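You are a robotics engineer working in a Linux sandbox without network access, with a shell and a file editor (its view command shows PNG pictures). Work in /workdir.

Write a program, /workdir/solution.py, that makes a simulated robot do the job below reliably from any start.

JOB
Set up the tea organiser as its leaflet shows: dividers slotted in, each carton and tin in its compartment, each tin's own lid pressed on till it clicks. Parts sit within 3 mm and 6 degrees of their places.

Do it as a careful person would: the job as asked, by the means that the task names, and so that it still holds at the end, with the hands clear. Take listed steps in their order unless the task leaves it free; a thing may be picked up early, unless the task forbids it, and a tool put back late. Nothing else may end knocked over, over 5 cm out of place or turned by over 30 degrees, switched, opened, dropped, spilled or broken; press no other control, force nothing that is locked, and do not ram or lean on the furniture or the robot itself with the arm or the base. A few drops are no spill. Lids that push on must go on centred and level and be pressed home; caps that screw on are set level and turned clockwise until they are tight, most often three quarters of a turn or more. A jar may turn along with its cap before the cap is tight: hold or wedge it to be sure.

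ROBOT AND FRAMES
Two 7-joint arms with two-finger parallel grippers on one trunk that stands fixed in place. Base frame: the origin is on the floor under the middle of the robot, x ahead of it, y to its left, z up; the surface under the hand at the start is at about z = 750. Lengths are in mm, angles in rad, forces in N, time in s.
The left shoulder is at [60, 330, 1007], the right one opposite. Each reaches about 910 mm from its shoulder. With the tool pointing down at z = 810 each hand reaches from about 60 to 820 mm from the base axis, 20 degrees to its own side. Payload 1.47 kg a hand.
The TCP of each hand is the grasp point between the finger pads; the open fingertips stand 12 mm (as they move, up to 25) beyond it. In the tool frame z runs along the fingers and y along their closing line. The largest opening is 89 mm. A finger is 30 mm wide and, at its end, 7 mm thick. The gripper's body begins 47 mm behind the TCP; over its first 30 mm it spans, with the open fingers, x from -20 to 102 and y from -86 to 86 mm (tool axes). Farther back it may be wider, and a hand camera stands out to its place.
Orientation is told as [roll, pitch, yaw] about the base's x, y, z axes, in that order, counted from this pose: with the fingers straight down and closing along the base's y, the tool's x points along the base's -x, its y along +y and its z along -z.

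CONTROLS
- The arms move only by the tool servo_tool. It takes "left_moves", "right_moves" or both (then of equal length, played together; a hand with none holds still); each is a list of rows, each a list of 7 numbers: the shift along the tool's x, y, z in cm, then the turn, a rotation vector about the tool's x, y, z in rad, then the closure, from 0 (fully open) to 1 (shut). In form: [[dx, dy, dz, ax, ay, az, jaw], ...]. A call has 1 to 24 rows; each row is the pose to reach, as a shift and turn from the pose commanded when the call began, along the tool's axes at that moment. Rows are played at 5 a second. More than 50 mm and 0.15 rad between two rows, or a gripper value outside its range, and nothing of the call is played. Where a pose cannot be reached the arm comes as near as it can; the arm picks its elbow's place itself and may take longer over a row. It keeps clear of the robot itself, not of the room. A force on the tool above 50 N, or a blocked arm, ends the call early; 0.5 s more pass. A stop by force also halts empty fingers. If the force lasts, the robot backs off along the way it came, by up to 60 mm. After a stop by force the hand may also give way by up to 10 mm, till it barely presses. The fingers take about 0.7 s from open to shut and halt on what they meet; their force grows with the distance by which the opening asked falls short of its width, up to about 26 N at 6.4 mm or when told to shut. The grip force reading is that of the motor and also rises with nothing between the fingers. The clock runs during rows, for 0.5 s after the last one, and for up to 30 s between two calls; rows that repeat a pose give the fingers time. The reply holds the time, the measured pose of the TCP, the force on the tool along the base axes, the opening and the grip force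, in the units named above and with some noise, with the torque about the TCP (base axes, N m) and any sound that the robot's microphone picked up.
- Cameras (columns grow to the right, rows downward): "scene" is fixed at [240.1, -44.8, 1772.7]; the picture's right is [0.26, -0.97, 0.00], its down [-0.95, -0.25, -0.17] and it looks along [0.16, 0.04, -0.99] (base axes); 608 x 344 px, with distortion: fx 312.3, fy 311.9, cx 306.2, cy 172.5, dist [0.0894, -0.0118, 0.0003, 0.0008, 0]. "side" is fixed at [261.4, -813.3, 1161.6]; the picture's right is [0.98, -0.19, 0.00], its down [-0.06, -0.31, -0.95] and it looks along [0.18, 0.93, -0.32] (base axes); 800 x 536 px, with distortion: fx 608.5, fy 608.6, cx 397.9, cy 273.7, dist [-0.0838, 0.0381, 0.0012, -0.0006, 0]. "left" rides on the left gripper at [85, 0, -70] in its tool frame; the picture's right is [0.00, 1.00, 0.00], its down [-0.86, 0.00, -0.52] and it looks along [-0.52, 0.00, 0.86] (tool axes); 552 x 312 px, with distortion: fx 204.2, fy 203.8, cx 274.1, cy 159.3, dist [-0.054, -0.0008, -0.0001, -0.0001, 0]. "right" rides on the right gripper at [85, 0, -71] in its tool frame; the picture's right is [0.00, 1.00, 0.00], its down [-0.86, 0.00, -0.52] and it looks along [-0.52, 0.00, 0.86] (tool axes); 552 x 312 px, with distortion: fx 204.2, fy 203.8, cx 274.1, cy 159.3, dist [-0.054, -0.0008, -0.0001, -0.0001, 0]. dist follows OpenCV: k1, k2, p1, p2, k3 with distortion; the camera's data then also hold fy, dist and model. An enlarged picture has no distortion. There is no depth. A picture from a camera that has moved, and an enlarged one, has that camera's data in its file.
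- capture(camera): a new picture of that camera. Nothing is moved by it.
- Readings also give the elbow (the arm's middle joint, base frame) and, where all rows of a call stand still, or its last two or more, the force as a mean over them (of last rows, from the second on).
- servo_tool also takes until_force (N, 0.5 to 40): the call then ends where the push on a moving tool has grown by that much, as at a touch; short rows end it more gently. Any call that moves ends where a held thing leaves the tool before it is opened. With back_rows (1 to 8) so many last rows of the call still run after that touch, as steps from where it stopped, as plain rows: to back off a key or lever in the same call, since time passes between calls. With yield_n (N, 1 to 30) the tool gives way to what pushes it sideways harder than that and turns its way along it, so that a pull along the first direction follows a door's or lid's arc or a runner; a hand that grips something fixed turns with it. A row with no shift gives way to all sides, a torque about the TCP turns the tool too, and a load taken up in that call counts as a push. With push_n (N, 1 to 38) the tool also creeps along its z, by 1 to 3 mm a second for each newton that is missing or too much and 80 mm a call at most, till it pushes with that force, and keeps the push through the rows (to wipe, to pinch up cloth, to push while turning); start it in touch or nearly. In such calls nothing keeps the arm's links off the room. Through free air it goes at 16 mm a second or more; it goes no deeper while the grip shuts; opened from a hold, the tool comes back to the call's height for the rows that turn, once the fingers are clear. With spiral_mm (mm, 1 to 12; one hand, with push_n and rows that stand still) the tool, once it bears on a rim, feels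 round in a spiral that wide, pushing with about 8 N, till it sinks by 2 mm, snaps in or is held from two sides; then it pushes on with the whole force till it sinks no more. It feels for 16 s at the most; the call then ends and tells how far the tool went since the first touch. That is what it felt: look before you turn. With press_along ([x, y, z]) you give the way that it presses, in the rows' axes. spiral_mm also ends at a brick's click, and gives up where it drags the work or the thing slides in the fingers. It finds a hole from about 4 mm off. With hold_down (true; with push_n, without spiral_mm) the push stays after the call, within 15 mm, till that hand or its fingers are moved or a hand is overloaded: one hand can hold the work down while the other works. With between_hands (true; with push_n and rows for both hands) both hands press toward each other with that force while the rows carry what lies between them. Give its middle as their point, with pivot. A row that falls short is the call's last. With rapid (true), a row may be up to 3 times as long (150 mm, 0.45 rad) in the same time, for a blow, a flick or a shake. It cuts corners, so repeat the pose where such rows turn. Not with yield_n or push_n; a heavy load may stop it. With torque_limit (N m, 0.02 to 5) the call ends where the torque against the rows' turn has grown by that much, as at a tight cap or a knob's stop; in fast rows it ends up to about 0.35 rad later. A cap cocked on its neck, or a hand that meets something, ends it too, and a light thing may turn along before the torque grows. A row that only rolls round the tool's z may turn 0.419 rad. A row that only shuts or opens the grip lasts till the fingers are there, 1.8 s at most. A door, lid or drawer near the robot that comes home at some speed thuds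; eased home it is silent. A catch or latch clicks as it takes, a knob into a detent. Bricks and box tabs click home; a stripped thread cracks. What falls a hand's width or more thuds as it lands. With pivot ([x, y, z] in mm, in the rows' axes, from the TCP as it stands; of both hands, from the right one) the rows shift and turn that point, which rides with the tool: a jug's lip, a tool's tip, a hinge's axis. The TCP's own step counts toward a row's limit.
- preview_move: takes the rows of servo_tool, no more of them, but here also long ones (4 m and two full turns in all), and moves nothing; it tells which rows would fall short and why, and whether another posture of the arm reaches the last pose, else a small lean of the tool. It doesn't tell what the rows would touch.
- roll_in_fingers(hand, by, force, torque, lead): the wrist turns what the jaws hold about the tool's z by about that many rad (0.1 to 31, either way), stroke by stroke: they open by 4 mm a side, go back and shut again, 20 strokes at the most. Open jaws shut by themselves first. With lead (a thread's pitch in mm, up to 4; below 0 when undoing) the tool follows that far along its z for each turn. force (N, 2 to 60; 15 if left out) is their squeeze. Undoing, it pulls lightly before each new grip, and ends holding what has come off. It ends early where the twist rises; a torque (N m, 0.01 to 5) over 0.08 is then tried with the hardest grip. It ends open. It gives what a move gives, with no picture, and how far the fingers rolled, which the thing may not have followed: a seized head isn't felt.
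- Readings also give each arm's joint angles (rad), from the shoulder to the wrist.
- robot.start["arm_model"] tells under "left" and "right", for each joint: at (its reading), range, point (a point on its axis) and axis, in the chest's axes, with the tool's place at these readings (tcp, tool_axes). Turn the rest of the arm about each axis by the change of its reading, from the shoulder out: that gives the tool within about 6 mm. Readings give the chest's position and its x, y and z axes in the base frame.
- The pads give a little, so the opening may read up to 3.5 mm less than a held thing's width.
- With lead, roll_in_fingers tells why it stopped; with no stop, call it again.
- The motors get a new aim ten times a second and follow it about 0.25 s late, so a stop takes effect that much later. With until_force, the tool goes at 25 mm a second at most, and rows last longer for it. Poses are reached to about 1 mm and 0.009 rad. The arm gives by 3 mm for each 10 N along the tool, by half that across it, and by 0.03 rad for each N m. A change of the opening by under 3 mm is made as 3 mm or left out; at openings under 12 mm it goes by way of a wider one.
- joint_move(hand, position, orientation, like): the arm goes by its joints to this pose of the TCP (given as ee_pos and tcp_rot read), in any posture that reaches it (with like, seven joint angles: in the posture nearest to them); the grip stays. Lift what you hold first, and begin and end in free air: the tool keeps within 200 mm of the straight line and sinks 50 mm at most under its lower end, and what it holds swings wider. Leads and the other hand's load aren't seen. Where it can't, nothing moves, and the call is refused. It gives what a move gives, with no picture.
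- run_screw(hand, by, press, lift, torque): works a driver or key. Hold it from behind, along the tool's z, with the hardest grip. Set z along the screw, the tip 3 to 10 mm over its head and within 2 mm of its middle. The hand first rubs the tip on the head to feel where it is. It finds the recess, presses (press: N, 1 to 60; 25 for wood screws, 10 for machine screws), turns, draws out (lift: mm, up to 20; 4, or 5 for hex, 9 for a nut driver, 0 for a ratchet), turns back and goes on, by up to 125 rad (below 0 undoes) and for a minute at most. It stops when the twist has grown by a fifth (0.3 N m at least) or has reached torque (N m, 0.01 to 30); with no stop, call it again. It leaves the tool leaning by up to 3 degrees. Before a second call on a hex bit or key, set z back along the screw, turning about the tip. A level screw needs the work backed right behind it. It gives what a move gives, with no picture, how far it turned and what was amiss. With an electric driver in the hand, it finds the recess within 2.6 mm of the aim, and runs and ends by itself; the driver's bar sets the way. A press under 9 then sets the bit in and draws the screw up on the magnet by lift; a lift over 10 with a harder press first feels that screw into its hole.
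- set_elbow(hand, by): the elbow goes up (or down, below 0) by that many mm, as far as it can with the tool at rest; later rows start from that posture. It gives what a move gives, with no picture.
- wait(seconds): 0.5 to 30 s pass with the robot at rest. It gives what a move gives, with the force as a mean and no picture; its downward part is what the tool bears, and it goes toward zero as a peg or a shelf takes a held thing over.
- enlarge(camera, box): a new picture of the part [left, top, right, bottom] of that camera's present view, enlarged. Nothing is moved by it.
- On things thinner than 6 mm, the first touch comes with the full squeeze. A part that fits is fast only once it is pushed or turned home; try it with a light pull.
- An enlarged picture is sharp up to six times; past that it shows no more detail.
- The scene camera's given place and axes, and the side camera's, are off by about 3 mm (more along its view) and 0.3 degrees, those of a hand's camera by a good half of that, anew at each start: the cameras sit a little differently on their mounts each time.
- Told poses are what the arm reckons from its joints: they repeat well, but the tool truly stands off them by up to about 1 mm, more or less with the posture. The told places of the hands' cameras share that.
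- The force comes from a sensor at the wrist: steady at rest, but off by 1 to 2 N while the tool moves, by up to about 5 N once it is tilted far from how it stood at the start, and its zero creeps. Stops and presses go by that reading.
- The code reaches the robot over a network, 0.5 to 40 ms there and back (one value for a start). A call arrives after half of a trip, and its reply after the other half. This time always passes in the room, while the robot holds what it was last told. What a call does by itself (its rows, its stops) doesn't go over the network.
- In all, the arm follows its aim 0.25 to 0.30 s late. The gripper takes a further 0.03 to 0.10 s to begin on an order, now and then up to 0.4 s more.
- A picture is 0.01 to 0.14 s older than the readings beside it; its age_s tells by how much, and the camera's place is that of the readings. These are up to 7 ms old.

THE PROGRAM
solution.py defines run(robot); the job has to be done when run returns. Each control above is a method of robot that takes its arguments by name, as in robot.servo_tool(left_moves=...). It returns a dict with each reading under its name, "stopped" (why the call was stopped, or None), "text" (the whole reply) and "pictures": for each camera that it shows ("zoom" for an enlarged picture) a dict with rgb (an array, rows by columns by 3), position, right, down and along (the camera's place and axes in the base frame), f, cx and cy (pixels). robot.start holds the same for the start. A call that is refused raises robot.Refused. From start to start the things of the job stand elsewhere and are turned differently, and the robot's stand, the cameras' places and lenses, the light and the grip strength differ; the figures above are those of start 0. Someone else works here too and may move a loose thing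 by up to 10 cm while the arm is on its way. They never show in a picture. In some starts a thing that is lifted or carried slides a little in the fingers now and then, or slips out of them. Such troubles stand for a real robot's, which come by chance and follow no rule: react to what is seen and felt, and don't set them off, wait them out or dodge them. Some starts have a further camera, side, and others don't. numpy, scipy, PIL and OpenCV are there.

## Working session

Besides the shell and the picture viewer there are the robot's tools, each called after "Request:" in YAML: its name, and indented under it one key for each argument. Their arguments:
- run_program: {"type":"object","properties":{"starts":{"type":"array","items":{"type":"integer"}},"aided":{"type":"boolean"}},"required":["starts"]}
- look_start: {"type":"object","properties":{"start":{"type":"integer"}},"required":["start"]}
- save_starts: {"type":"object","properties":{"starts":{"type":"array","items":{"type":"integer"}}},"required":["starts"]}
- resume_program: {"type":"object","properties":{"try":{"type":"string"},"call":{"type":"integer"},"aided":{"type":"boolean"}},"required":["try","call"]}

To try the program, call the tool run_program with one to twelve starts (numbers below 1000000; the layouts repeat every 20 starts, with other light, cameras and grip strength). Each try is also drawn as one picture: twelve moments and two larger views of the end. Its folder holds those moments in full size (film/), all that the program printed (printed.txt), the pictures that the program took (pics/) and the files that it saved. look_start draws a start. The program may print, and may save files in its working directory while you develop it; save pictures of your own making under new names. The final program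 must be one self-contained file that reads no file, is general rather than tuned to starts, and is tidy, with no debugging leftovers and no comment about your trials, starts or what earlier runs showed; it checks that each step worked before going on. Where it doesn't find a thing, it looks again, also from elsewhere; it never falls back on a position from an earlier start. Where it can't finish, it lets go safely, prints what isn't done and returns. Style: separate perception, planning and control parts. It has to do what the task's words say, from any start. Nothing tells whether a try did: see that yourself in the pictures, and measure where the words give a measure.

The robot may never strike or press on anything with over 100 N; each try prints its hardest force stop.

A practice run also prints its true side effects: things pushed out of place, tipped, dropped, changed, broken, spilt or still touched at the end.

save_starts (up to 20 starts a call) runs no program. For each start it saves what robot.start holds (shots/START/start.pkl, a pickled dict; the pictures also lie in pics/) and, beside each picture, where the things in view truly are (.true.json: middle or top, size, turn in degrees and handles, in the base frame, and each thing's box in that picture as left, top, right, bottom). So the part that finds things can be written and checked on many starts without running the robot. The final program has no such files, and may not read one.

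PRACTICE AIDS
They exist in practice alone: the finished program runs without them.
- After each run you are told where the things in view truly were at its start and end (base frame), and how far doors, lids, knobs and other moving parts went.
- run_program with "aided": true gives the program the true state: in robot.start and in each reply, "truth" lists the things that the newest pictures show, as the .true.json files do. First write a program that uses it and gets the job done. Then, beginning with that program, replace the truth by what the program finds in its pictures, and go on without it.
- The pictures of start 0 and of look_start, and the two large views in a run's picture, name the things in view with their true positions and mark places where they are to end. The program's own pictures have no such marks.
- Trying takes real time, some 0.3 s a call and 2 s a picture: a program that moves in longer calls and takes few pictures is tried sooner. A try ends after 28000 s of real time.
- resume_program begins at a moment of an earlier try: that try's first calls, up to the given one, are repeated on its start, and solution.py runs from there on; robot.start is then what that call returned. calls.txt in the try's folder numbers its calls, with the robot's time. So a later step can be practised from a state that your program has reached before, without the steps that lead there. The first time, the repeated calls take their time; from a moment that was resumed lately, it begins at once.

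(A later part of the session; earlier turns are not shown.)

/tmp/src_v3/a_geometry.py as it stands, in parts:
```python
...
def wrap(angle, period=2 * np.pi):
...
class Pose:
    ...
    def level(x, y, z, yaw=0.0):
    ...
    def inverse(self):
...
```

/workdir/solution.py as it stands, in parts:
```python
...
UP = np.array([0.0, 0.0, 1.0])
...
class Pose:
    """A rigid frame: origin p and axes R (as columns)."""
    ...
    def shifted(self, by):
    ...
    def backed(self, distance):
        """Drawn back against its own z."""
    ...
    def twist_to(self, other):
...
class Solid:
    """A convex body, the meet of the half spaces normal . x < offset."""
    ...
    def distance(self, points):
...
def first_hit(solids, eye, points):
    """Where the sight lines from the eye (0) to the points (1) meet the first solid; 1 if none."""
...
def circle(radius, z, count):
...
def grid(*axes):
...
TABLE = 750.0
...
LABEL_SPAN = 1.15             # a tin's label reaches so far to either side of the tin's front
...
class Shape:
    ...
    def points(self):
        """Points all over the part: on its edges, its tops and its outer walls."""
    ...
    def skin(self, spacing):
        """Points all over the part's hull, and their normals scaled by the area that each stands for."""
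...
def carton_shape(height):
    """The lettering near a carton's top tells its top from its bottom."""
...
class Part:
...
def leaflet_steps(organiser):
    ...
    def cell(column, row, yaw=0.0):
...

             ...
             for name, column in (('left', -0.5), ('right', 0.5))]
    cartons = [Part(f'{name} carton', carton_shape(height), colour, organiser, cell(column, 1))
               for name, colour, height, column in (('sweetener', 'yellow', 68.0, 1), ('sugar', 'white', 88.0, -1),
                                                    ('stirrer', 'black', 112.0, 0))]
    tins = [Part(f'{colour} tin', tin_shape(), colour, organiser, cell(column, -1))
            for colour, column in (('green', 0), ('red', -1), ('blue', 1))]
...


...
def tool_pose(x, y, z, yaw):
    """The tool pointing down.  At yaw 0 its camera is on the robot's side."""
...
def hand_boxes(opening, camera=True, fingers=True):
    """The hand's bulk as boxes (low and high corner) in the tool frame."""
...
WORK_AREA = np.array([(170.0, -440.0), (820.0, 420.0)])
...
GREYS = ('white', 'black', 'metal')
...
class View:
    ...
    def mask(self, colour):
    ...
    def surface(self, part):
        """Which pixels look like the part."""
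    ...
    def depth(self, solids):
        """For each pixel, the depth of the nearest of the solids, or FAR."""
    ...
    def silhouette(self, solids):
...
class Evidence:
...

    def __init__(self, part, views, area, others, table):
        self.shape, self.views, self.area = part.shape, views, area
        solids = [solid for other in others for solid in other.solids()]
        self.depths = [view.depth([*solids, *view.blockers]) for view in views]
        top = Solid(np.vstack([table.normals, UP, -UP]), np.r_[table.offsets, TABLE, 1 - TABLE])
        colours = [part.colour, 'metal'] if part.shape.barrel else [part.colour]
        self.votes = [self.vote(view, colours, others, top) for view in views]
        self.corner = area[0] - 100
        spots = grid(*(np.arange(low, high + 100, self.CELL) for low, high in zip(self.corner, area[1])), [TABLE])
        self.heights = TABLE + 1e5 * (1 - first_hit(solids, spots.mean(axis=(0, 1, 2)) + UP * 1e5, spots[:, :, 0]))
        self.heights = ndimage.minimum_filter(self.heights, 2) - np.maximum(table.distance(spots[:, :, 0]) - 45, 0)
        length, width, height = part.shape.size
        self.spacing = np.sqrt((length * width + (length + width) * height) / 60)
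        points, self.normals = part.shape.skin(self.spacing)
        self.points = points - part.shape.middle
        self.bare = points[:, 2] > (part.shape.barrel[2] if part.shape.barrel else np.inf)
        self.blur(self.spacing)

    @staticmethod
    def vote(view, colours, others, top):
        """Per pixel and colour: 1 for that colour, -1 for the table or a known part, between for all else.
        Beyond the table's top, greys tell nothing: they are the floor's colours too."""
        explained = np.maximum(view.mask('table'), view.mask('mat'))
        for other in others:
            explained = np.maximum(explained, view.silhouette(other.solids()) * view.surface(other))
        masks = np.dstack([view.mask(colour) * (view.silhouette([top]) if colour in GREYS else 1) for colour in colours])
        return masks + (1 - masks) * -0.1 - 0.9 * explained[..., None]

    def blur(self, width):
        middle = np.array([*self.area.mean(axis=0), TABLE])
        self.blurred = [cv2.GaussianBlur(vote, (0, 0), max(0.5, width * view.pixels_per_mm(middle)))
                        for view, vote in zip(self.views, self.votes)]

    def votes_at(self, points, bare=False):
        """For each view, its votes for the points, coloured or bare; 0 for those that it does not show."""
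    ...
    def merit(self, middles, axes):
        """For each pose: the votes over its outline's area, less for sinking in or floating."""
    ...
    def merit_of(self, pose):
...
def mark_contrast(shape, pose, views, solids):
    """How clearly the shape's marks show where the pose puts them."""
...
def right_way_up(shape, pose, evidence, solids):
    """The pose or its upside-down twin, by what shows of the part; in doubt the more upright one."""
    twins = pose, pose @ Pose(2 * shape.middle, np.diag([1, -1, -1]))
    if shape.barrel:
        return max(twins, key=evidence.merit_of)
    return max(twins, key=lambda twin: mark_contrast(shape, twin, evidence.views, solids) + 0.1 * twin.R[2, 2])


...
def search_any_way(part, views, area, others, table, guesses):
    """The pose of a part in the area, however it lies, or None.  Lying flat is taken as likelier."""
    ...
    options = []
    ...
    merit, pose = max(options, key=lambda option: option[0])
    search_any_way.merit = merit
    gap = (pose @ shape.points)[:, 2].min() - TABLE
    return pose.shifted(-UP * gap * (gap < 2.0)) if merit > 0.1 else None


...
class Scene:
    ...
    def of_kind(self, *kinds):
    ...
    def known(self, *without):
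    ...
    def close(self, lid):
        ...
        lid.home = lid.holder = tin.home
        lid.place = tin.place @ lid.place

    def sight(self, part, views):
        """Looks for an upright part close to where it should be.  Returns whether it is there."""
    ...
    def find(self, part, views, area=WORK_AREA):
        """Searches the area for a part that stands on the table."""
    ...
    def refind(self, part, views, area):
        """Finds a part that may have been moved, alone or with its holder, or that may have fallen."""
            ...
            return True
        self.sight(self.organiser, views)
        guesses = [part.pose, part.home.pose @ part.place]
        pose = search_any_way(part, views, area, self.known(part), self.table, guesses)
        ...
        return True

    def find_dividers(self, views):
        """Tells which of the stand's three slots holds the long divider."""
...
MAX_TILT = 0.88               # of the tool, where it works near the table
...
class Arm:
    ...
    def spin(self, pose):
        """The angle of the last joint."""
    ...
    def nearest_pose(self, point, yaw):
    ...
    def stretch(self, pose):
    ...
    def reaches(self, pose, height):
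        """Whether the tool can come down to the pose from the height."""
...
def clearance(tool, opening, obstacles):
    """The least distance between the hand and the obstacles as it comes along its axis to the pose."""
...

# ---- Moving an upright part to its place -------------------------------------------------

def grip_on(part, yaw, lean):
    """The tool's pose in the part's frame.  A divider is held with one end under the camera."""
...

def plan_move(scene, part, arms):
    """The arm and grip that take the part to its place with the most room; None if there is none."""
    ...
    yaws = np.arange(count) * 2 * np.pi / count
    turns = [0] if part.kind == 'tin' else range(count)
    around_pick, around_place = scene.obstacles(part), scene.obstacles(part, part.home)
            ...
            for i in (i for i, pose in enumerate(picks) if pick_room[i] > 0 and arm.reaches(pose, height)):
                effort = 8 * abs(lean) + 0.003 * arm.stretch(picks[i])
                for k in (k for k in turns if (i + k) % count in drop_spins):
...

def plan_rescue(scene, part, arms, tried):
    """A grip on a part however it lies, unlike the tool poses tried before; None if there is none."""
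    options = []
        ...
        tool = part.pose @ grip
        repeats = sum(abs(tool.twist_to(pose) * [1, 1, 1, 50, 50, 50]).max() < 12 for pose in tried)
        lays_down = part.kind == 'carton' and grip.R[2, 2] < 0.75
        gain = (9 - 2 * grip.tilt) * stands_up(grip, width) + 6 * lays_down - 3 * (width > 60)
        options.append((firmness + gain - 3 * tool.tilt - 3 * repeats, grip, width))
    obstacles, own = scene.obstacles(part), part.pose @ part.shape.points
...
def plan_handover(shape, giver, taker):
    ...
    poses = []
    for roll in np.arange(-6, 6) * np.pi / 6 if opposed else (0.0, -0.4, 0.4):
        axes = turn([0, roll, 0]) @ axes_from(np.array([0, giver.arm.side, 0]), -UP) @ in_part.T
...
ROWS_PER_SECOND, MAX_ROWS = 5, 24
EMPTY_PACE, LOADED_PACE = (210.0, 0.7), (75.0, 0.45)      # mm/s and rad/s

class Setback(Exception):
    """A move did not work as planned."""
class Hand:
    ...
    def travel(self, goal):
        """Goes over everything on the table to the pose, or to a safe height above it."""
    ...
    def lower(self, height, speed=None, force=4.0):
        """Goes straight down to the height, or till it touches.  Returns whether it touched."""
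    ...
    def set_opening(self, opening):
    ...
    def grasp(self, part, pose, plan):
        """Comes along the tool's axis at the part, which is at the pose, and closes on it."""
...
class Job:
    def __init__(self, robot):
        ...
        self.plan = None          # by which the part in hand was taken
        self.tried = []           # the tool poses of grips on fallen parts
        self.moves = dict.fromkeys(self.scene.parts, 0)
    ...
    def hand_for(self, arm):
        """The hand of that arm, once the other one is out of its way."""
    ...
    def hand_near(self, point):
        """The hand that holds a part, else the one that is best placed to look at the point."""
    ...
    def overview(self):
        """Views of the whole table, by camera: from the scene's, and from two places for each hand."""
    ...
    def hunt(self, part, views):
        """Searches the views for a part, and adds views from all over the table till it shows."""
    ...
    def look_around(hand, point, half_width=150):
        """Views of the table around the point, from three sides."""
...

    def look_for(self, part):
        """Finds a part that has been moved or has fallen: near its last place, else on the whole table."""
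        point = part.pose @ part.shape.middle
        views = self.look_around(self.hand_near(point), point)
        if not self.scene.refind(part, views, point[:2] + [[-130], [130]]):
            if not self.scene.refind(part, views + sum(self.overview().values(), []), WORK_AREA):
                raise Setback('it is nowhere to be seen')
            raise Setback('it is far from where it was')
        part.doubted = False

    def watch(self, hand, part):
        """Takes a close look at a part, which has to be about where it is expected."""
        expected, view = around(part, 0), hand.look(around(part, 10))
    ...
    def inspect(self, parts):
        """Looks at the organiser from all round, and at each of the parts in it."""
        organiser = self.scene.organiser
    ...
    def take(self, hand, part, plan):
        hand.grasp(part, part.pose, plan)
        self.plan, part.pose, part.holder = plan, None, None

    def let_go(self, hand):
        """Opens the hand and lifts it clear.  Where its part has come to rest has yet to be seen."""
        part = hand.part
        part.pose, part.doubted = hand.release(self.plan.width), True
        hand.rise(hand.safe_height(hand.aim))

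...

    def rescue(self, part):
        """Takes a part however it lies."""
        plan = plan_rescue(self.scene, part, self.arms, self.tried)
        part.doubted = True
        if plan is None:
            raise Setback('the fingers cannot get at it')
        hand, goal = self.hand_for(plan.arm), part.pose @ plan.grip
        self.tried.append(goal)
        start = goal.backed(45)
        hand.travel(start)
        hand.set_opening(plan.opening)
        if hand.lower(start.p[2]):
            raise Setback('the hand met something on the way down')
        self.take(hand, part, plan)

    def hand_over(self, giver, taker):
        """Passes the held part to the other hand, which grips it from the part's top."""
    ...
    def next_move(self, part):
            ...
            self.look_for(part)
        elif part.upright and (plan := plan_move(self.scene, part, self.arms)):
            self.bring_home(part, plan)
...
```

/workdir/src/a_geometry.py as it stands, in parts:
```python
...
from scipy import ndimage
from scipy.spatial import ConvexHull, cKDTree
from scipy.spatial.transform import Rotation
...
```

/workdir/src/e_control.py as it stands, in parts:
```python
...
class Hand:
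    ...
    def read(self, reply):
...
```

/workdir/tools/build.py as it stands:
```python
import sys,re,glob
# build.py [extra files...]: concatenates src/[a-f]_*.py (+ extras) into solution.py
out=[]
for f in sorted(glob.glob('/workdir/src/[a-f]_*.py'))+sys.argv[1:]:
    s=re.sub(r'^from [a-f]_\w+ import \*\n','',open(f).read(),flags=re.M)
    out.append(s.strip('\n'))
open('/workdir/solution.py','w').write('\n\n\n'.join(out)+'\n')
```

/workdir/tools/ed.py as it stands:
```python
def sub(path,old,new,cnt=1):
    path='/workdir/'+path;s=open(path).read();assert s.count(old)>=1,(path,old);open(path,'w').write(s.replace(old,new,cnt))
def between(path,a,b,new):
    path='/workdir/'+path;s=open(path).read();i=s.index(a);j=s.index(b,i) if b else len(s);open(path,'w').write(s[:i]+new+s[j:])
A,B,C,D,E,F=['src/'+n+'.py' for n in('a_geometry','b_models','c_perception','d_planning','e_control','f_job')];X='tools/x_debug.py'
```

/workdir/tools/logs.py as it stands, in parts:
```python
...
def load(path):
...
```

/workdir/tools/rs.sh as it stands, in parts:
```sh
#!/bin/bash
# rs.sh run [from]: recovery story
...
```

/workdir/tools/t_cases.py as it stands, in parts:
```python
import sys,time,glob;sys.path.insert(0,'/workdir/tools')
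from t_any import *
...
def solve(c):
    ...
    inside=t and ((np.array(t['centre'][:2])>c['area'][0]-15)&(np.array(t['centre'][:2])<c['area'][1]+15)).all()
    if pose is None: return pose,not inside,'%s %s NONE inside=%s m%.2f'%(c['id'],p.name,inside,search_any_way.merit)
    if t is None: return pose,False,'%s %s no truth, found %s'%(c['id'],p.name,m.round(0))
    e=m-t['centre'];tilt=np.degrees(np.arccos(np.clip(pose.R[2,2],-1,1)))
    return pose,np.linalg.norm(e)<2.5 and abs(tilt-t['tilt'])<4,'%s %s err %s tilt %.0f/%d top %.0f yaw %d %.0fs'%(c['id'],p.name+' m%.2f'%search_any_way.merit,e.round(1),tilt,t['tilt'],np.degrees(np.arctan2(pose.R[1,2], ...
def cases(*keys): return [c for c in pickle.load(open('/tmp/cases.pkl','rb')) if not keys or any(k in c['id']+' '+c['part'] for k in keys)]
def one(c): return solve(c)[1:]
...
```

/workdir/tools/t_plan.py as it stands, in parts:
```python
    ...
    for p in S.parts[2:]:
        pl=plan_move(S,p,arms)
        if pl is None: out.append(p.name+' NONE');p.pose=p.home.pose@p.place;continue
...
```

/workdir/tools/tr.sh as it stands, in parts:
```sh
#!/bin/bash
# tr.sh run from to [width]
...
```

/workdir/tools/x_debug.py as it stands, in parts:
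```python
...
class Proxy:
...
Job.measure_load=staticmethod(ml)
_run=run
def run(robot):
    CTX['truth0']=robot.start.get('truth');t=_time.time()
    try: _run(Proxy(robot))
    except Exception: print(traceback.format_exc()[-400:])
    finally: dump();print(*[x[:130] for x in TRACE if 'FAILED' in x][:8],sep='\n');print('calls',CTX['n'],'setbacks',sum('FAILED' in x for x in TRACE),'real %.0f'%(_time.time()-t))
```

```bash
cd /workdir && python3 - <<'E'
import pickle
L,T=pickle.load(open('runs/027_start5/log.pkl','rb'))
last=None
for d in L:
    if d['call']>=340 and d.get('truth'):
        s=[(t['centre'],t['yaw'],t['tilt']) for t in d['truth'] if t['name'] in('red tea tin','red tin lid','tea organiser')]
        if s!=last and len(s)==3: print(d['call'],d['tag'],s);last=s
E
tools/tr.sh 027_start5 557 585 150 | grep -vE "misfit|look_|sight org" | head -20; grep -hE "snap" runs/02[2-7]*/trace.txt | grep -o "{'until_force': [0-9.]*}" | sort | uniq -c; python3 - <<'E'
import pickle,re,glob
from collections import Counter
C=Counter()
for f in sorted(glob.glob('/workdir/runs/02[2-7]*/texts.pkl')):
    T=pickle.load(open(f,'rb'));tr=open(f.replace('texts.pkl','trace.txt')).read().split('\n')
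    for k,t in T.items():
        if 'snap' in t:
            l=[x for x in tr if x.startswith('%d '%k) and ' s ' in x][0];C[re.findall(r"until_force': ([0-9.]+)",l)[0] if 'until' in l else 'none']+=1
print(C)
E
```

```text
341 measure_load [([438.0, 9.0, 771.0], -83.0, 0), ([399.0, 70.0, 834.0], -84.0, 0), ([611.0, -88.0, 755.0], -65.0, 0)]
342 sighted_seat_pose [([438.0, 9.0, 771.0], -83.0, 0), ([399.0, 70.0, 835.0], -84.0, 0), ([611.0, -88.0, 755.0], -65.0, 0)]
347 bring_home [([438.0, 9.0, 771.0], -83.0, 0), ([400.0, 70.0, 789.0], -84.0, 0), ([611.0, -88.0, 755.0], -65.0, 0)]
462 bring_home [([438.0, 9.0, 771.0], -83.0, 0), ([400.0, 71.0, 789.0], -84.0, 0), ([611.0, -88.0, 755.0], -65.0, 0)]
498 look_around [([438.0, 9.0, 771.0], -83.0, 0), ([400.0, 71.0, 789.0], -84.0, 0), ([608.0, -23.0, 763.0], -105.0, 162)]
527 look_around [([438.0, 9.0, 771.0], -83.0, 0), ([400.0, 71.0, 789.0], -84.0, 0), ([565.0, 112.0, 755.0], -154.0, 0)]
540 measure_load [([438.0, 9.0, 771.0], -83.0, 0), ([400.0, 71.0, 789.0], -84.0, 0), ([399.0, 71.0, 888.0], -142.0, 0)]
544 sighted_seat_pose [([438.0, 9.0, 771.0], -83.0, 0), ([400.0, 71.0, 789.0], -84.0, 0), ([399.0, 70.0, 888.0], -142.0, 0)]
546 sighted_seat_pose [([438.0, 9.0, 771.0], -83.0, 0), ([400.0, 71.0, 789.0], -84.0, 0), ([400.0, 71.0, 888.0], -142.0, 0)]
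557 bring_home [([439.0, 9.0, 771.0], -83.0, 0), ([401.0, 70.0, 789.0], -84.0, 0), ([401.0, 70.0, 821.0], -142.0, 0)]
566 measure_load [([439.0, 9.0, 771.0], -83.0, 0), ([398.0, 70.0, 857.0], -90.0, 0), ([398.0, 70.0, 889.0], -149.0, 0)]
570 sighted_seat_pose [([439.0, 9.0, 771.0], -83.0, 0), ([398.0, 70.0, 856.0], -90.0, 0), ([398.0, 70.0, 888.0], -149.0, 0)]
572 sighted_seat_pose [([439.0, 9.0, 771.0], -83.0, 0), ([398.0, 71.0, 857.0], -90.0, 0), ([398.0, 71.0, 888.0], -149.0, 0)]
578 bring_home [([439.0, 9.0, 771.0], -83.0, 0), ([399.0, 71.0, 789.0], -90.0, 0), ([399.0, 71.0, 821.0], -149.0, 0)]
557 t0 sight red lid(401.0 69.3 815.0|-144.1 t0.0) -> True
557 t0 bring_home red lid(401.0 69.3 815.0|-144.1 t0.0) -> None
557 t0 plan_move red lid(401.0 69.3 815.0|-144.1 t0.0) -> plan L w55 gap 2.3 grip(0.0 0.0 24.7|-67.5 t180.0) dir[0. 0. -1.]
558 t1006 j l 0 [401.3, 69.3, 949.8] [-0.002, 0.003, 2.589] w 0.0 F [-0.1, 0.5, -0.1] [-0.07, -0.02, 0.0] 
559 t0 sight red lid(400.6 69.5 815.0|-144.3 t0.0) -> True
559 t0 watch left red lid(400.6 69.5 815.0|-144.3 t0.0) -> 
560 t1007 s l 2 [401.1, 69.1, 949.6] [-0.003, 0.003, 2.589] w 59.2 F [-0.1, 0.2, 0.1] [-0.03, -0.01, 0.0] 
561 t1012 s l 3 {'until_force': 4.0} [400.9, 68.7, 858.0] [-0.002, 0.001, 2.589] w 59.2 F [-0.1, 0.4, 0.1] [-0.06, 0.0, 0.0] 
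562 t0 sight red lid(400.7 68.8 815.0|-144.3 t0.0) -> True
562 t0 watch left red lid(400.7 68.8 815.0|-144.3 t0.0) -> 
563 t1013 s l 1 {'until_force': 4.0} [401.3, 68.9, 839.5] [-0.003, 0.001, 2.589] w 59.2 F [-0.1, 0.5, 0.4] [-0.07, -0.01, 0.01] 
564 t1015 s l 2 [401.4, 69.0, 839.7] [-0.003, 0.001, 2.589] w 54.7 F [-0.1, 0.5, 0.5] [-0.06, 0.0, 0.01] 
564 t1015 take left red lidNone -> None
565 t1017 s l 9 [398.7, 69.6, 908.1] [-0.002, 0.005, 2.48] w 54.7 F [-0.1, 0.3, -0.2] [-0.05, -0.01, 0.0] 
566 t0 locate_held -> fit(397.8 69.5 883.6|-150.5 t0.2) s0.92 n114
566 t0 LOAD red lid change [0.3 -0.2 0. -0. 0. 0. ] err [-0.2 -0.5 0.1] tilt 0 0.2
569 t1018 s l 3 [398.9, 69.4, 907.2] [-0.002, 0.005, 2.48] w 54.7 F [-0.2, 0.4, -0.5] [-0.05, -0.02, 0.0] 
571 t1020 s l 3 [399.0, 69.9, 907.4] [-0.002, 0.005, 2.48] w 54.7 F [-0.1, 0.3, -0.2] [-0.04, 0.0, 0.0] 
573 t1025 s l 24 {'until_force': 4.0} [399.4, 70.1, 859.3] [-0.002, 0.005, 2.482] w 54.7 F [0.2, 0.5, -0.4] [-0.07, 0.03, 0.0] 
574 t1027 s l 5 {'until_force': 4.0} [399.1, 70.2, 849.4] [-0.002, 0.003, 2.482] w 54.7 F [-0.2, 0.5, -0.3] [-0.06, -0.02, 0.0] 
     29 {'until_force': 26}
      1 {'until_force': 3.0}
Counter({'26': 29, '3.0': 1})
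```

```bash
cd /workdir && tools/rs.sh 027_start0 320 140 | head -9; tools/tr.sh 027_start0 372 398 150 | grep -E "plan_| s [rl] 2 \[" | cut -c1-170 | head -14;  python3 -c "import scipy;print(scipy.__version__)"
```

```text
332 REFIND red tin(134.2 t90.0) err [0.7 0. 0.1] true [466.0, -199.0, 776.0] -136.0 90
351 REFIND red tin(90.0 t0.0) err [-0. 0.5 0. ] true [447.0, -200.0, 783.0] -57.0 0
374 REFIND red tin(-161.6 t35.4) err [ 0.3 -1.4 15.9] true [485.0, -190.0, 776.0] -33.0 90
381 t683  red tin the fingers did not close on it
390 REFIND red tin(55.4 t47.8) err [-2.2 -6.5 15.4] true [485.0, -211.0, 776.0] -32.0 90
397 t721  red tin the fingers did not close on it
405 REFIND red tin(39.0 t90.0) err [ 1.3 -1.9 0.1] true [488.0, -214.0, 776.0] -44.0 90
412 t759 hand_over right left SETBACK the hands cannot meet
426 REFIND red tin(89.7 t90.0) err [0.8 0.1 0. ] true [353.0, 112.0, 776.0] -1.0 90
374 t0 plan_rescue red tin(472.2 -205.4 765.0|-161.6 t35.4) -> plan R w52 gap 3.2 grip(10.1 -0.0 70.7|-0.0 t165.0) dir[-0.26 0. -0.97]
376 t673 s r 2 [498.9, -159.6, 954.8] [0.342, -0.26, -2.911] w 58.0 F [0.0, 0.1, 0.3] [-0.01, 0.01, 0.0] 
379 t681 s r 2 [491.5, -177.1, 827.1] [0.34, -0.258, -2.909] w 0.0 F [-0.1, 0.1, 0.3] [0.0, -0.02, 0.0] 
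380 t682 s r 2 [491.5, -177.1, 827.1] [0.34, -0.258, -2.909] w 58.4 F [0.0, 0.1, 0.3] [-0.01, 0.0, -0.01] 
383 t686 s r 2 [498.7, -159.3, 949.5] [0.34, -0.258, -2.909] w 88.8 F [0.1, 0.2, 0.0] [-0.04, 0.02, -0.01] 
384 t687 s r 2 [498.7, -159.6, 954.8] [0.341, -0.257, -2.91] w 88.8 F [0.0, 0.1, 0.1] [-0.02, 0.0, 0.0] 
390 t0 plan_rescue red tin(465.8 -235.0 769.3|55.4 t47.8) -> plan R w52 gap 5.0 grip(-14.0 3.7 47.5|-15.0 t135.0) dir[0.68 -0.18 -0.71]
392 t709 s r 2 [484.4, -214.9, 949.3] [-0.014, 0.051, 0.787] w 62.0 F [0.1, 0.3, 0.1] [-0.06, 0.03, 0.0] 
395 t717 s r 2 [484.6, -216.0, 813.7] [-0.011, 0.046, 0.789] w 42.0 F [-0.2, -0.1, 4.8] [-0.02, 0.06, 0.01] 
396 t720 s r 2 [485.2, -216.6, 814.8] [-0.014, 0.049, 0.787] w 62.0 F [0.1, 0.1, 0.0] [-0.03, 0.02, 0.0] 
1.16.1
```

```bash
cd /workdir && cat > /tmp/e6.py <<'E'
import sys;sys.path.insert(0,'/workdir/tools')
from ed import *
sub(C,"        lid.place = tin.place @ lid.place\n","        lid.place = tin.place @ Pose(lid.place.p, tin.pose.R.T @ lid.pose.R)\n")
sub(C,'''    def find_dividers(''','''    def recheck(self, parts, views, area):
        """Brings up to date those of the parts that stand on the table in the area."""
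        for part in parts:
            inside = ((area[0] < part.pose.p[:2]) & (part.pose.p[:2] < area[1])).all()
            if inside and part.holder is None and part.upright and not self.sight(part, views):
                self.find(part, views, area)

    def find_dividers(''')
sub(C,"        self.sight(self.organiser, views)\n        guesses","        self.sight(self.organiser, views)\n        guesses")
between(F,'    def look_for(','    def watch(','''    def look_for(self, part):
        """Finds a part that has been moved or has fallen: near its last place, else on the whole table."""
        scene, point = self.scene, part.pose @ part.shape.middle
        views, area = self.look_around(self.hand_near(point), point), point[:2] + [[-130], [130]]
        if not scene.refind(part, views, area):
            if not scene.refind(part, views + sum(self.overview().values(), []), WORK_AREA):
                raise Setback('it is nowhere to be seen')
            raise Setback('it is far from where it was')
        part.doubted = False
        scene.recheck(scene.known(part, scene.organiser), views, area)

''')
sub(F,'''        hand.grasp(part, part.pose, plan)
        self.plan, part.pose, part.holder = plan, None, None
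''','''        try:
            hand.grasp(part, part.pose, plan)
        except Setback:
            part.doubted = True
            self.failed.append(part.pose @ plan.grip)
            raise
        self.plan, part.pose, part.holder = plan, None, None
''')
sub(F,"self.tried = []           # the tool poses of grips on fallen parts","self.failed = []          # the tool poses of grips that did not work")
between(F,'    def rescue(','    def hand_over(','''    def rescue(self, part):
        """Takes a part however it lies."""
        plan = plan_rescue(self.scene, part, self.arms, self.failed)
        part.doubted = True
        if plan is None:
            raise Setback('the fingers cannot get at it')
        hand, goal = self.hand_for(plan.arm), part.pose @ plan.grip
        start = goal.backed(45)
        hand.travel(start)
        hand.set_opening(plan.opening)
        if hand.lower(start.p[2]):
            self.failed.append(goal)
            raise Setback('the hand met something on the way down')
        self.take(hand, part, plan)

''')
sub(F,"plan_move(self.scene, part, self.arms)","plan_move(self.scene, part, self.arms, self.failed)")
sub(D,"def plan_move(scene, part, arms):","def plan_move(scene, part, arms, failed):")
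sub(D,"turns = [0] if part.kind == 'tin' else range(count)","turns = [0] if part.kind == 'tin' or part.closed else range(count)")
sub(D,"effort = 8 * abs(lean) + 0.003 * arm.stretch(picks[i])","effort = 8 * abs(lean) + 0.003 * arm.stretch(picks[i]) + 3 * failures_near(picks[i], failed)")
sub(D,'''

# ---- Moving an upright part''','''

def failures_near(tool, failed):
    """How many of the tool poses that have failed are like this one."""
    return sum(abs(tool.twist_to(pose) * [1, 1, 1, 40, 40, 40]).max() < 12 for pose in failed)


# ---- Moving an upright part''')
sub(D,'''def plan_rescue(scene, part, arms, tried):
    """A grip on a part however it lies, unlike the tool poses tried before; None if there is none."""''','''def plan_rescue(scene, part, arms, failed):
    """A grip on a part however it lies, best one that can stand it up; None if there is none."""''')
sub(D,"        repeats = sum(abs(tool.twist_to(pose) * [1, 1, 1, 50, 50, 50]).max() < 12 for pose in tried)\n","")
sub(D,"- 3 * repeats, grip","- 3 * failures_near(tool, failed), grip")
sub(D,"np.arange(-6, 6) * np.pi / 6 if opposed","np.arange(-5.9, 6) * np.pi / 6 if opposed")
sub(C,"    search_any_way.merit = merit\n","")
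sub('tools/t_cases.py',"+' m%.2f'%search_any_way.merit","")
sub('tools/t_cases.py'," m%.2f'%(c['id'],p.name,inside,search_any_way.merit)","'%(c['id'],p.name,inside)")
sub('tools/t_plan.py',"plan_move(S,p,arms)","plan_move(S,p,arms,[])")
E
python3 /tmp/e6.py; python3 tools/build.py; awk 'length>110{print FILENAME": "FNR": "length}' src/*.py | wc -l;  awk 'length>110{print FILENAME":"FNR": "$0}' src/*.py | sed 's/src\///; s/: */: /2' | cut -c1-175; python3 -m pyflakes solution.py 2>&1 | head
```

```text
22
b_models.py:62: normals.append(np.tile(side * np.eye(3)[axis] * size.prod() / size[axis] / len(face), (len(face), 1)))
b_models.py:198: for name, colour, height, column in (('sweetener', 'yellow', 68.0, 1), ('sugar', 'white', 88.0, -1),
b_models.py:237: return np.vstack([grid(*(np.linspace(low, high, int((high - low) / 9) + 2) for low, high in box.T)).reshape(-1, 3)
c_perception.py:416: spots = grid(*(np.arange(low, high + 100, self.CELL) for low, high in zip(self.corner, area[1])), [TABLE])
c_perception.py:417: self.heights = TABLE + 1e5 * (1 - first_hit(solids, spots.mean(axis=(0, 1, 2)) + UP * 1e5, spots[:, :, 0]))
c_perception.py:418: self.heights = ndimage.minimum_filter(self.heights, 2) - np.maximum(table.distance(spots[:, :, 0]) - 45, 0)
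c_perception.py:433: masks = np.dstack([view.mask(colour) * (view.silhouette([top]) if colour in GREYS else 1) for colour in colours])
c_perception.py:480: merits = np.concatenate([evidence.merit(*batch) for batch in zip(np.split(middles, 10), np.split(axes, 10))])
c_perception.py:530: return max(twins, key=lambda twin: mark_contrast(shape, twin, evidence.views, solids) + 0.1 * twin.R[2, 2])
c_perception.py:731: feet = ndimage.binary_opening(filled[:, :, 1] & (self.table.distance(voxels[:, :, 0]) < -15), iterations=2)
d_planning.py:71: ends = [np.r_[pose.p, self.spin(pose), tool_pose(*pose.p, pose.yaw).twist_to(pose)] for pose in (start, goal)]
d_planning.py:92: self.heights = ndimage.maximum_filter(heights, footprint=np.hypot(span[:, None], span) <= distance + 2)
d_planning.py:258: options.append((firmness + min(clearance(grip, plan.opening, bulk), 8.0) + 0.3 * cameras_together, plan))
d_planning.py:277: ups = [up for up in (-UP, *circle(1, 0, 4 if shape.symmetry else 24)) if -approach @ up > np.cos(MAX_TILT)]
d_planning.py:302: options += [(effort + np.linalg.norm((spot - start.p)[:2]), turned.shifted(spot)) for spot in spots[free]]
e_control.py:74: """Goes through the poses in straight lines, as far as it reaches.  Returns whether a force stopped it."""
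e_control.py:87: rows = [[*map(float, self.aim.twist_to(pose) * [0.1, 0.1, 0.1, 1, 1, 1]), closure] for pose in batch]
f_job.py:58: for pose in (tool_pose(470, 270 * side, 1060, -side * np.pi / 2), tool_pose(275, 110 * side, 1060, 0)):
f_job.py:88: lookouts = [(arm, np.array([x, y * arm.side, TABLE])) for x, y in ((640, 150), (380, 260)) for arm in self.arms]
f_job.py:110: for part in sorted(scene.of_kind('stand', 'lid', 'tin', 'carton'), key=lambda part: part.colour == 'white'):
f_job.py:160: sides = [hand.arm.nearest_pose(tin.pose.p, yaw + np.pi / 2 + end * LABEL_SPAN) for end in (-1, 1)]
f_job.py:196: frames = [hand.pose @ grid(xs, (-y, y), (5, 9)).reshape(-1, 3) for xs, y in (((-100, -30), 8), ((60, 100), 12))]
python3.13: No module named pyflakes
```

```bash
cd /workdir && cat > /tmp/e7.py <<'E'
import sys;sys.path.insert(0,'/workdir/tools')
from ed import *
sub(B,'''            normals.append(np.tile(side * np.eye(3)[axis] * size.prod() / size[axis] / len(face), (len(face), 1)))
''','''            area = size.prod() / size[axis] / len(face)
            normals.append(np.tile(side * area * np.eye(3)[axis], (len(face), 1)))
''')
between(B,"    cartons = [Part(","    tins = [Part(",'''    fillings = (('sweetener', 'yellow', 68.0, 1), ('sugar', 'white', 88.0, -1), ('stirrer', 'black', 112.0, 0))
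    cartons = [Part(f'{name} carton', carton_shape(height), colour, organiser, cell(column, 1))
               for name, colour, height, column in fillings]
''')
between(B,"    return np.vstack([grid(*(np.linspace(low, high, int((high",None,'''    blocks = [grid(*(np.linspace(low, high, int((high - low) / 9) + 2) for low, high in box.T))
              for box in hand_boxes(opening)]
    return np.vstack([block.reshape(-1, 3) for block in blocks])
''')
between(C,'''    def __init__(self, part, views, area, others, table):''','''    def blur(''','''    def __init__(self, part, views, area, others, table):
        self.shape, self.views, self.area = part.shape, views, area
        solids = [solid for other in others for solid in other.solids()]
        self.depths = [view.depth([*solids, *view.blockers]) for view in views]
        colours = [part.colour, 'metal'] if part.shape.barrel else [part.colour]
        self.votes = [self.vote(view, colours, others, table) for view in views]
        self.corner = area[0] - 100
        self.heights = self.ground(np.array([self.corner, area[1] + 100]), solids, table)
        length, width, height = part.shape.size
        self.spacing = np.sqrt((length * width + (length + width) * height) / 60)
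        points, self.normals = part.shape.skin(self.spacing)
        self.points = points - part.shape.middle
        self.bare = points[:, 2] > (part.shape.barrel[2] if part.shape.barrel else np.inf)
        self.blur(self.spacing)

    def ground(self, area, solids, table):
        """A map of the heights on which a part could rest.  It falls away beyond the table."""
        spots = grid(*(np.arange(low, high, self.CELL) for low, high in area.T), [TABLE])[:, :, 0]
        heights = TABLE + 1e5 * (1 - first_hit(solids, spots.mean(axis=(0, 1)) + UP * 1e5, spots))
        return ndimage.minimum_filter(heights, 2) - np.maximum(table.distance(spots) - 45, 0)

    @staticmethod
    def vote(view, colours, others, table):
        """Per pixel and colour: 1 for that colour, -1 for the table or a known part, between for all else.
        Beyond the table's top, greys tell nothing: they are the floor's colours too."""
        explained = np.maximum(view.mask('table'), view.mask('mat'))
        for other in others:
            explained = np.maximum(explained, view.silhouette(other.solids()) * view.surface(other))
        top = Solid(np.vstack([table.normals, UP, -UP]), np.r_[table.offsets, TABLE, 1 - TABLE])
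        on_top = view.silhouette([top])
        masks = np.dstack([view.mask(colour) * (on_top if colour in GREYS else 1) for colour in colours])
        return masks - 0.1 * (1 - masks) - 0.9 * explained[..., None]

''')
sub(C,'''    merits = np.concatenate([evidence.merit(*batch) for batch in zip(np.split(middles, 10), np.split(axes, 10))])
''','''    merits = np.concatenate(list(map(evidence.merit, np.split(middles, 10), np.split(axes, 10))))
''')
sub(C,'''    twins = pose, pose @ Pose(2 * shape.middle, np.diag([1, -1, -1]))
    if shape.barrel:
        return max(twins, key=evidence.merit_of)
    return max(twins, key=lambda twin: mark_contrast(shape, twin, evidence.views, solids) + 0.1 * twin.R[2, 2])
''','''    def likelihood(twin):
        if shape.barrel:
            return evidence.merit_of(twin)
        return mark_contrast(shape, twin, evidence.views, solids) + 0.1 * twin.R[2, 2]

    return max(pose, pose @ Pose(2 * shape.middle, np.diag([1, -1, -1])), key=likelihood)
''')
sub(C,'''        feet = ndimage.binary_opening(filled[:, :, 1] & (self.table.distance(voxels[:, :, 0]) < -15), iterations=2)
''','''        inland = self.table.distance(voxels[:, :, 0]) < -15
        feet = ndimage.binary_opening(filled[:, :, 1] & inland, iterations=2)
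''')
sub(D,'''        ends = [np.r_[pose.p, self.spin(pose), tool_pose(*pose.p, pose.yaw).twist_to(pose)] for pose in (start, goal)]
''','''        ends = [np.r_[pose.p, self.spin(pose), tool_pose(*pose.p, pose.yaw).twist_to(pose)]
                for pose in (start, goal)]
''')
sub(D,'''        self.heights = ndimage.maximum_filter(heights, footprint=np.hypot(span[:, None], span) <= distance + 2)
''','''        disc = np.hypot(span[:, None], span) <= distance + 2
        self.heights = ndimage.maximum_filter(heights, footprint=disc)
''')
sub(D,'''            options.append((firmness + min(clearance(grip, plan.opening, bulk), 8.0) + 0.3 * cameras_together, plan))
''','''            room = min(clearance(grip, plan.opening, bulk), 8.0)
            options.append((firmness + room + 0.3 * cameras_together, plan))
''')
sub(D,'''    ups = [up for up in (-UP, *circle(1, 0, 4 if shape.symmetry else 24)) if -approach @ up > np.cos(MAX_TILT)]
''','''    sides = circle(1, 0, 4 if shape.symmetry else 24)
    ups = [up for up in (-UP, *sides) if -approach @ up > np.cos(MAX_TILT)]
''')
sub(D,'''            options += [(effort + np.linalg.norm((spot - start.p)[:2]), turned.shifted(spot)) for spot in spots[free]]
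''','''            options += [(effort + np.linalg.norm((spot - start.p)[:2]), turned.shifted(spot))
                        for spot in spots[free]]
''')
sub(E,'"""Goes through the poses in straight lines, as far as it reaches.  Returns whether a force stopped it."""','"""Goes straight from pose to pose, as far as it reaches.  Returns whether a force stopped it."""')
sub(E,'''            rows = [[*map(float, self.aim.twist_to(pose) * [0.1, 0.1, 0.1, 1, 1, 1]), closure] for pose in batch]
''','''            rows = [[*map(float, self.aim.twist_to(pose) * ROW_UNITS), closure] for pose in batch]
''')
sub(E,"EMPTY_PACE, ","ROW_UNITS = np.array([0.1, 0.1, 0.1, 1, 1, 1])            # rows tell shifts in cm\nEMPTY_PACE, ")
sub(F,'''            for pose in (tool_pose(470, 270 * side, 1060, -side * np.pi / 2), tool_pose(275, 110 * side, 1060, 0)):
                hand.travel(pose)
''','''            for x, y, yaw in ((470, 270, -np.pi / 2), (275, 110, 0.0)):
                hand.travel(tool_pose(x, y * side, 1060, yaw * side))
''')
sub(F,'''        lookouts = [(arm, np.array([x, y * arm.side, TABLE])) for x, y in ((640, 150), (380, 260)) for arm in self.arms]
''','''        lookouts = [(arm, np.array([x, y * arm.side, TABLE]))
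                    for x, y in ((640, 150), (380, 260)) for arm in self.arms]
''')
sub(F,'''        for part in sorted(scene.of_kind('stand', 'lid', 'tin', 'carton'), key=lambda part: part.colour == 'white'):
            self.hunt(part, views)
''','''        standing = scene.of_kind('stand', 'lid', 'tin', 'carton')
        for part in sorted(standing, key=lambda part: part.colour == 'white'):     # much else is white too
            self.hunt(part, views)
''')
sub(F,'''                sides = [hand.arm.nearest_pose(tin.pose.p, yaw + np.pi / 2 + end * LABEL_SPAN) for end in (-1, 1)]
''','''                sides = [hand.arm.nearest_pose(tin.pose.p, yaw + np.pi / 2 + end)
                         for end in (-LABEL_SPAN, LABEL_SPAN)]
''')
sub(F,'''            frames = [hand.pose @ grid(xs, (-y, y), (5, 9)).reshape(-1, 3) for xs, y in (((-100, -30), 8), ((60, 100), 12))]
''','''            ends = grid((-100, -30), (-8, 8), (5, 9)), grid((60, 100), (-12, 12), (5, 9))
            frames = [hand.pose @ end.reshape(-1, 3) for end in ends]
''')
sub(F,'''        for part in parts:
            hidden = part.closed if part.kind == 'tin' else part.kind == 'divider' != parts[-1].kind
            if not hidden:
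''','''        filled = any(part.kind == 'carton' for part in parts)
        for part in parts:
            hidden = {'divider': filled, 'tin': part.closed}.get(part.kind, False)
            if not hidden:
''')
sub(F,'"""Looks at the organiser from all round, and at each of the parts in it."""','"""Looks at the organiser from all round, and at those of the parts that others do not hide."""')
E
python3 /tmp/e7.py; python3 tools/build.py; awk 'length>110{print FILENAME":"FNR": "length}' solution.py; wc -l solution.py; python3 - <<'E'
import ast,re
s=open('/workdir/solution.py').read();t=ast.parse(s)
names=[n.name for n in ast.walk(t) if isinstance(n,(ast.FunctionDef,ast.ClassDef))]+[x.id for n in t.body if isinstance(n,ast.Assign) for tg in n.targets for x in ast.walk(tg) if isinstance(x,ast.Name)]+[a.asname or a.name for n in t.body if isinstance(n,(ast.Import,ast.ImportFrom)) for a in n.names]
print([n for n in set(names) if len(re.findall(r'\b'+n+r'\b',s))<2])
E
python3 tools/t_cases.py 026_start0:343 024_start4:208 023_start9 -a; python3 tools/build.py tools/x_debug.py; cp -r src /tmp/src_v4
```

```text
solution.py:363: 111
2076 solution.py
['cKDTree', '__matmul__']
   023_start9:94 left short divider err [-0.1 -1.3 -0. ] tilt 0/0 top 57 yaw -81 11s
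   023_start9:171 right short divider err [-0.3 -1.2  0. ] tilt 0/0 top 116 yaw -179 11s
   023_start9:218 sweetener carton err [0.1 0.6 0. ] tilt 0/0 top 1 yaw 131 5s
   023_start9:466 blue lid NONE inside=False
   023_start9:477 blue lid err [-2.2 -0.9  0.7] tilt 180/180 top 110 yaw 134 20s
   023_start9:485 blue lid err [-1.5 -0.5  0.7] tilt 180/180 top -24 yaw 134 6s
   023_start9:514 blue lid err [0.3 0.6 0.5] tilt 0/0 top 40 yaw 44 9s
   024_start4:208 sweetener carton err [-0.3  0.2  0. ] tilt 90/90 top 50 yaw 140 5s
   026_start0:343 green tin err [-0.1  0.5 -1.3] tilt 90/90 top 94 yaw -176 5s
9 of 9
```

```bash
cd /workdir && cat > /tmp/e8.py <<'E'
import sys;sys.path.insert(0,'/workdir/tools')
from ed import *
sub(A,"import ConvexHull, cKDTree","import ConvexHull")
sub(B,'''    fillings = (('sweetener', 'yellow', 68.0, 1), ('sugar', 'white', 88.0, -1), ('stirrer', 'black', 112.0, 0))''','''    fillings = ('sweetener', 'yellow', 68.0, 1), ('sugar', 'white', 88.0, -1), ('stirrer', 'black', 112.0, 0)''')
sub(X,"_run=run\n",'''def grade(T):
    o=[t for t in T if t['name']=='tea organiser'][0];O=Pose.level(*o['centre'][:2],0,np.radians(o['yaw'])).inverse();out=[];worst=[0,0]
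    want={'long divider':(0,0,774,0,180),'short divider':(32.5,0,774,90,180),'sugar carton':(-65,32.5,800,0,90),'stirrer carton':(0,32.5,812,0,90),'sweetener carton':(65,32.5,790,0,90)}
    for c,x in(('red',-65),('green',0),('blue',65)): want[c+' tea tin']=(x,-32.5,789,0,360);want[c+' tin lid']=(x,-32.5,819,0,1e-6)
    for t in T:
        if t['name'] in want:
            *p,yaw,per=want[t['name']];q=O@t['centre']
            if t['name'][:5]=='short': q[0]=abs(q[0])
            d=np.linalg.norm(q-p);a=max(abs(wrap(t['yaw']-o['yaw']-yaw,per)),t['tilt']);worst=np.maximum(worst,(d,a));out.append(t['name'])
            if d>2.2 or a>3.5: print('OFF',t['name'],(q-p).round(1),a)
    print('GRADE n',len(out),'worst %.1f mm %.0f deg'%tuple(worst))
_run=run
''')
sub(X,"    try: _run(Proxy(robot))\n","    try:\n        _run(Proxy(robot))\n        if CTX['truth0']: grade(robot.capture(camera='scene')['truth'])\n")
sub(X,"print(*[x[:130] for x in TRACE if 'FAILED' in x][:8],sep='\\n')","print(*[x[:130].replace('MOVE FAILED ','') for x in TRACE if 'FAILED' in x][:5],sep='\\n')")
E
python3 /tmp/e8.py; python3 tools/build.py tools/x_debug.py
```

```text
(no output)
```

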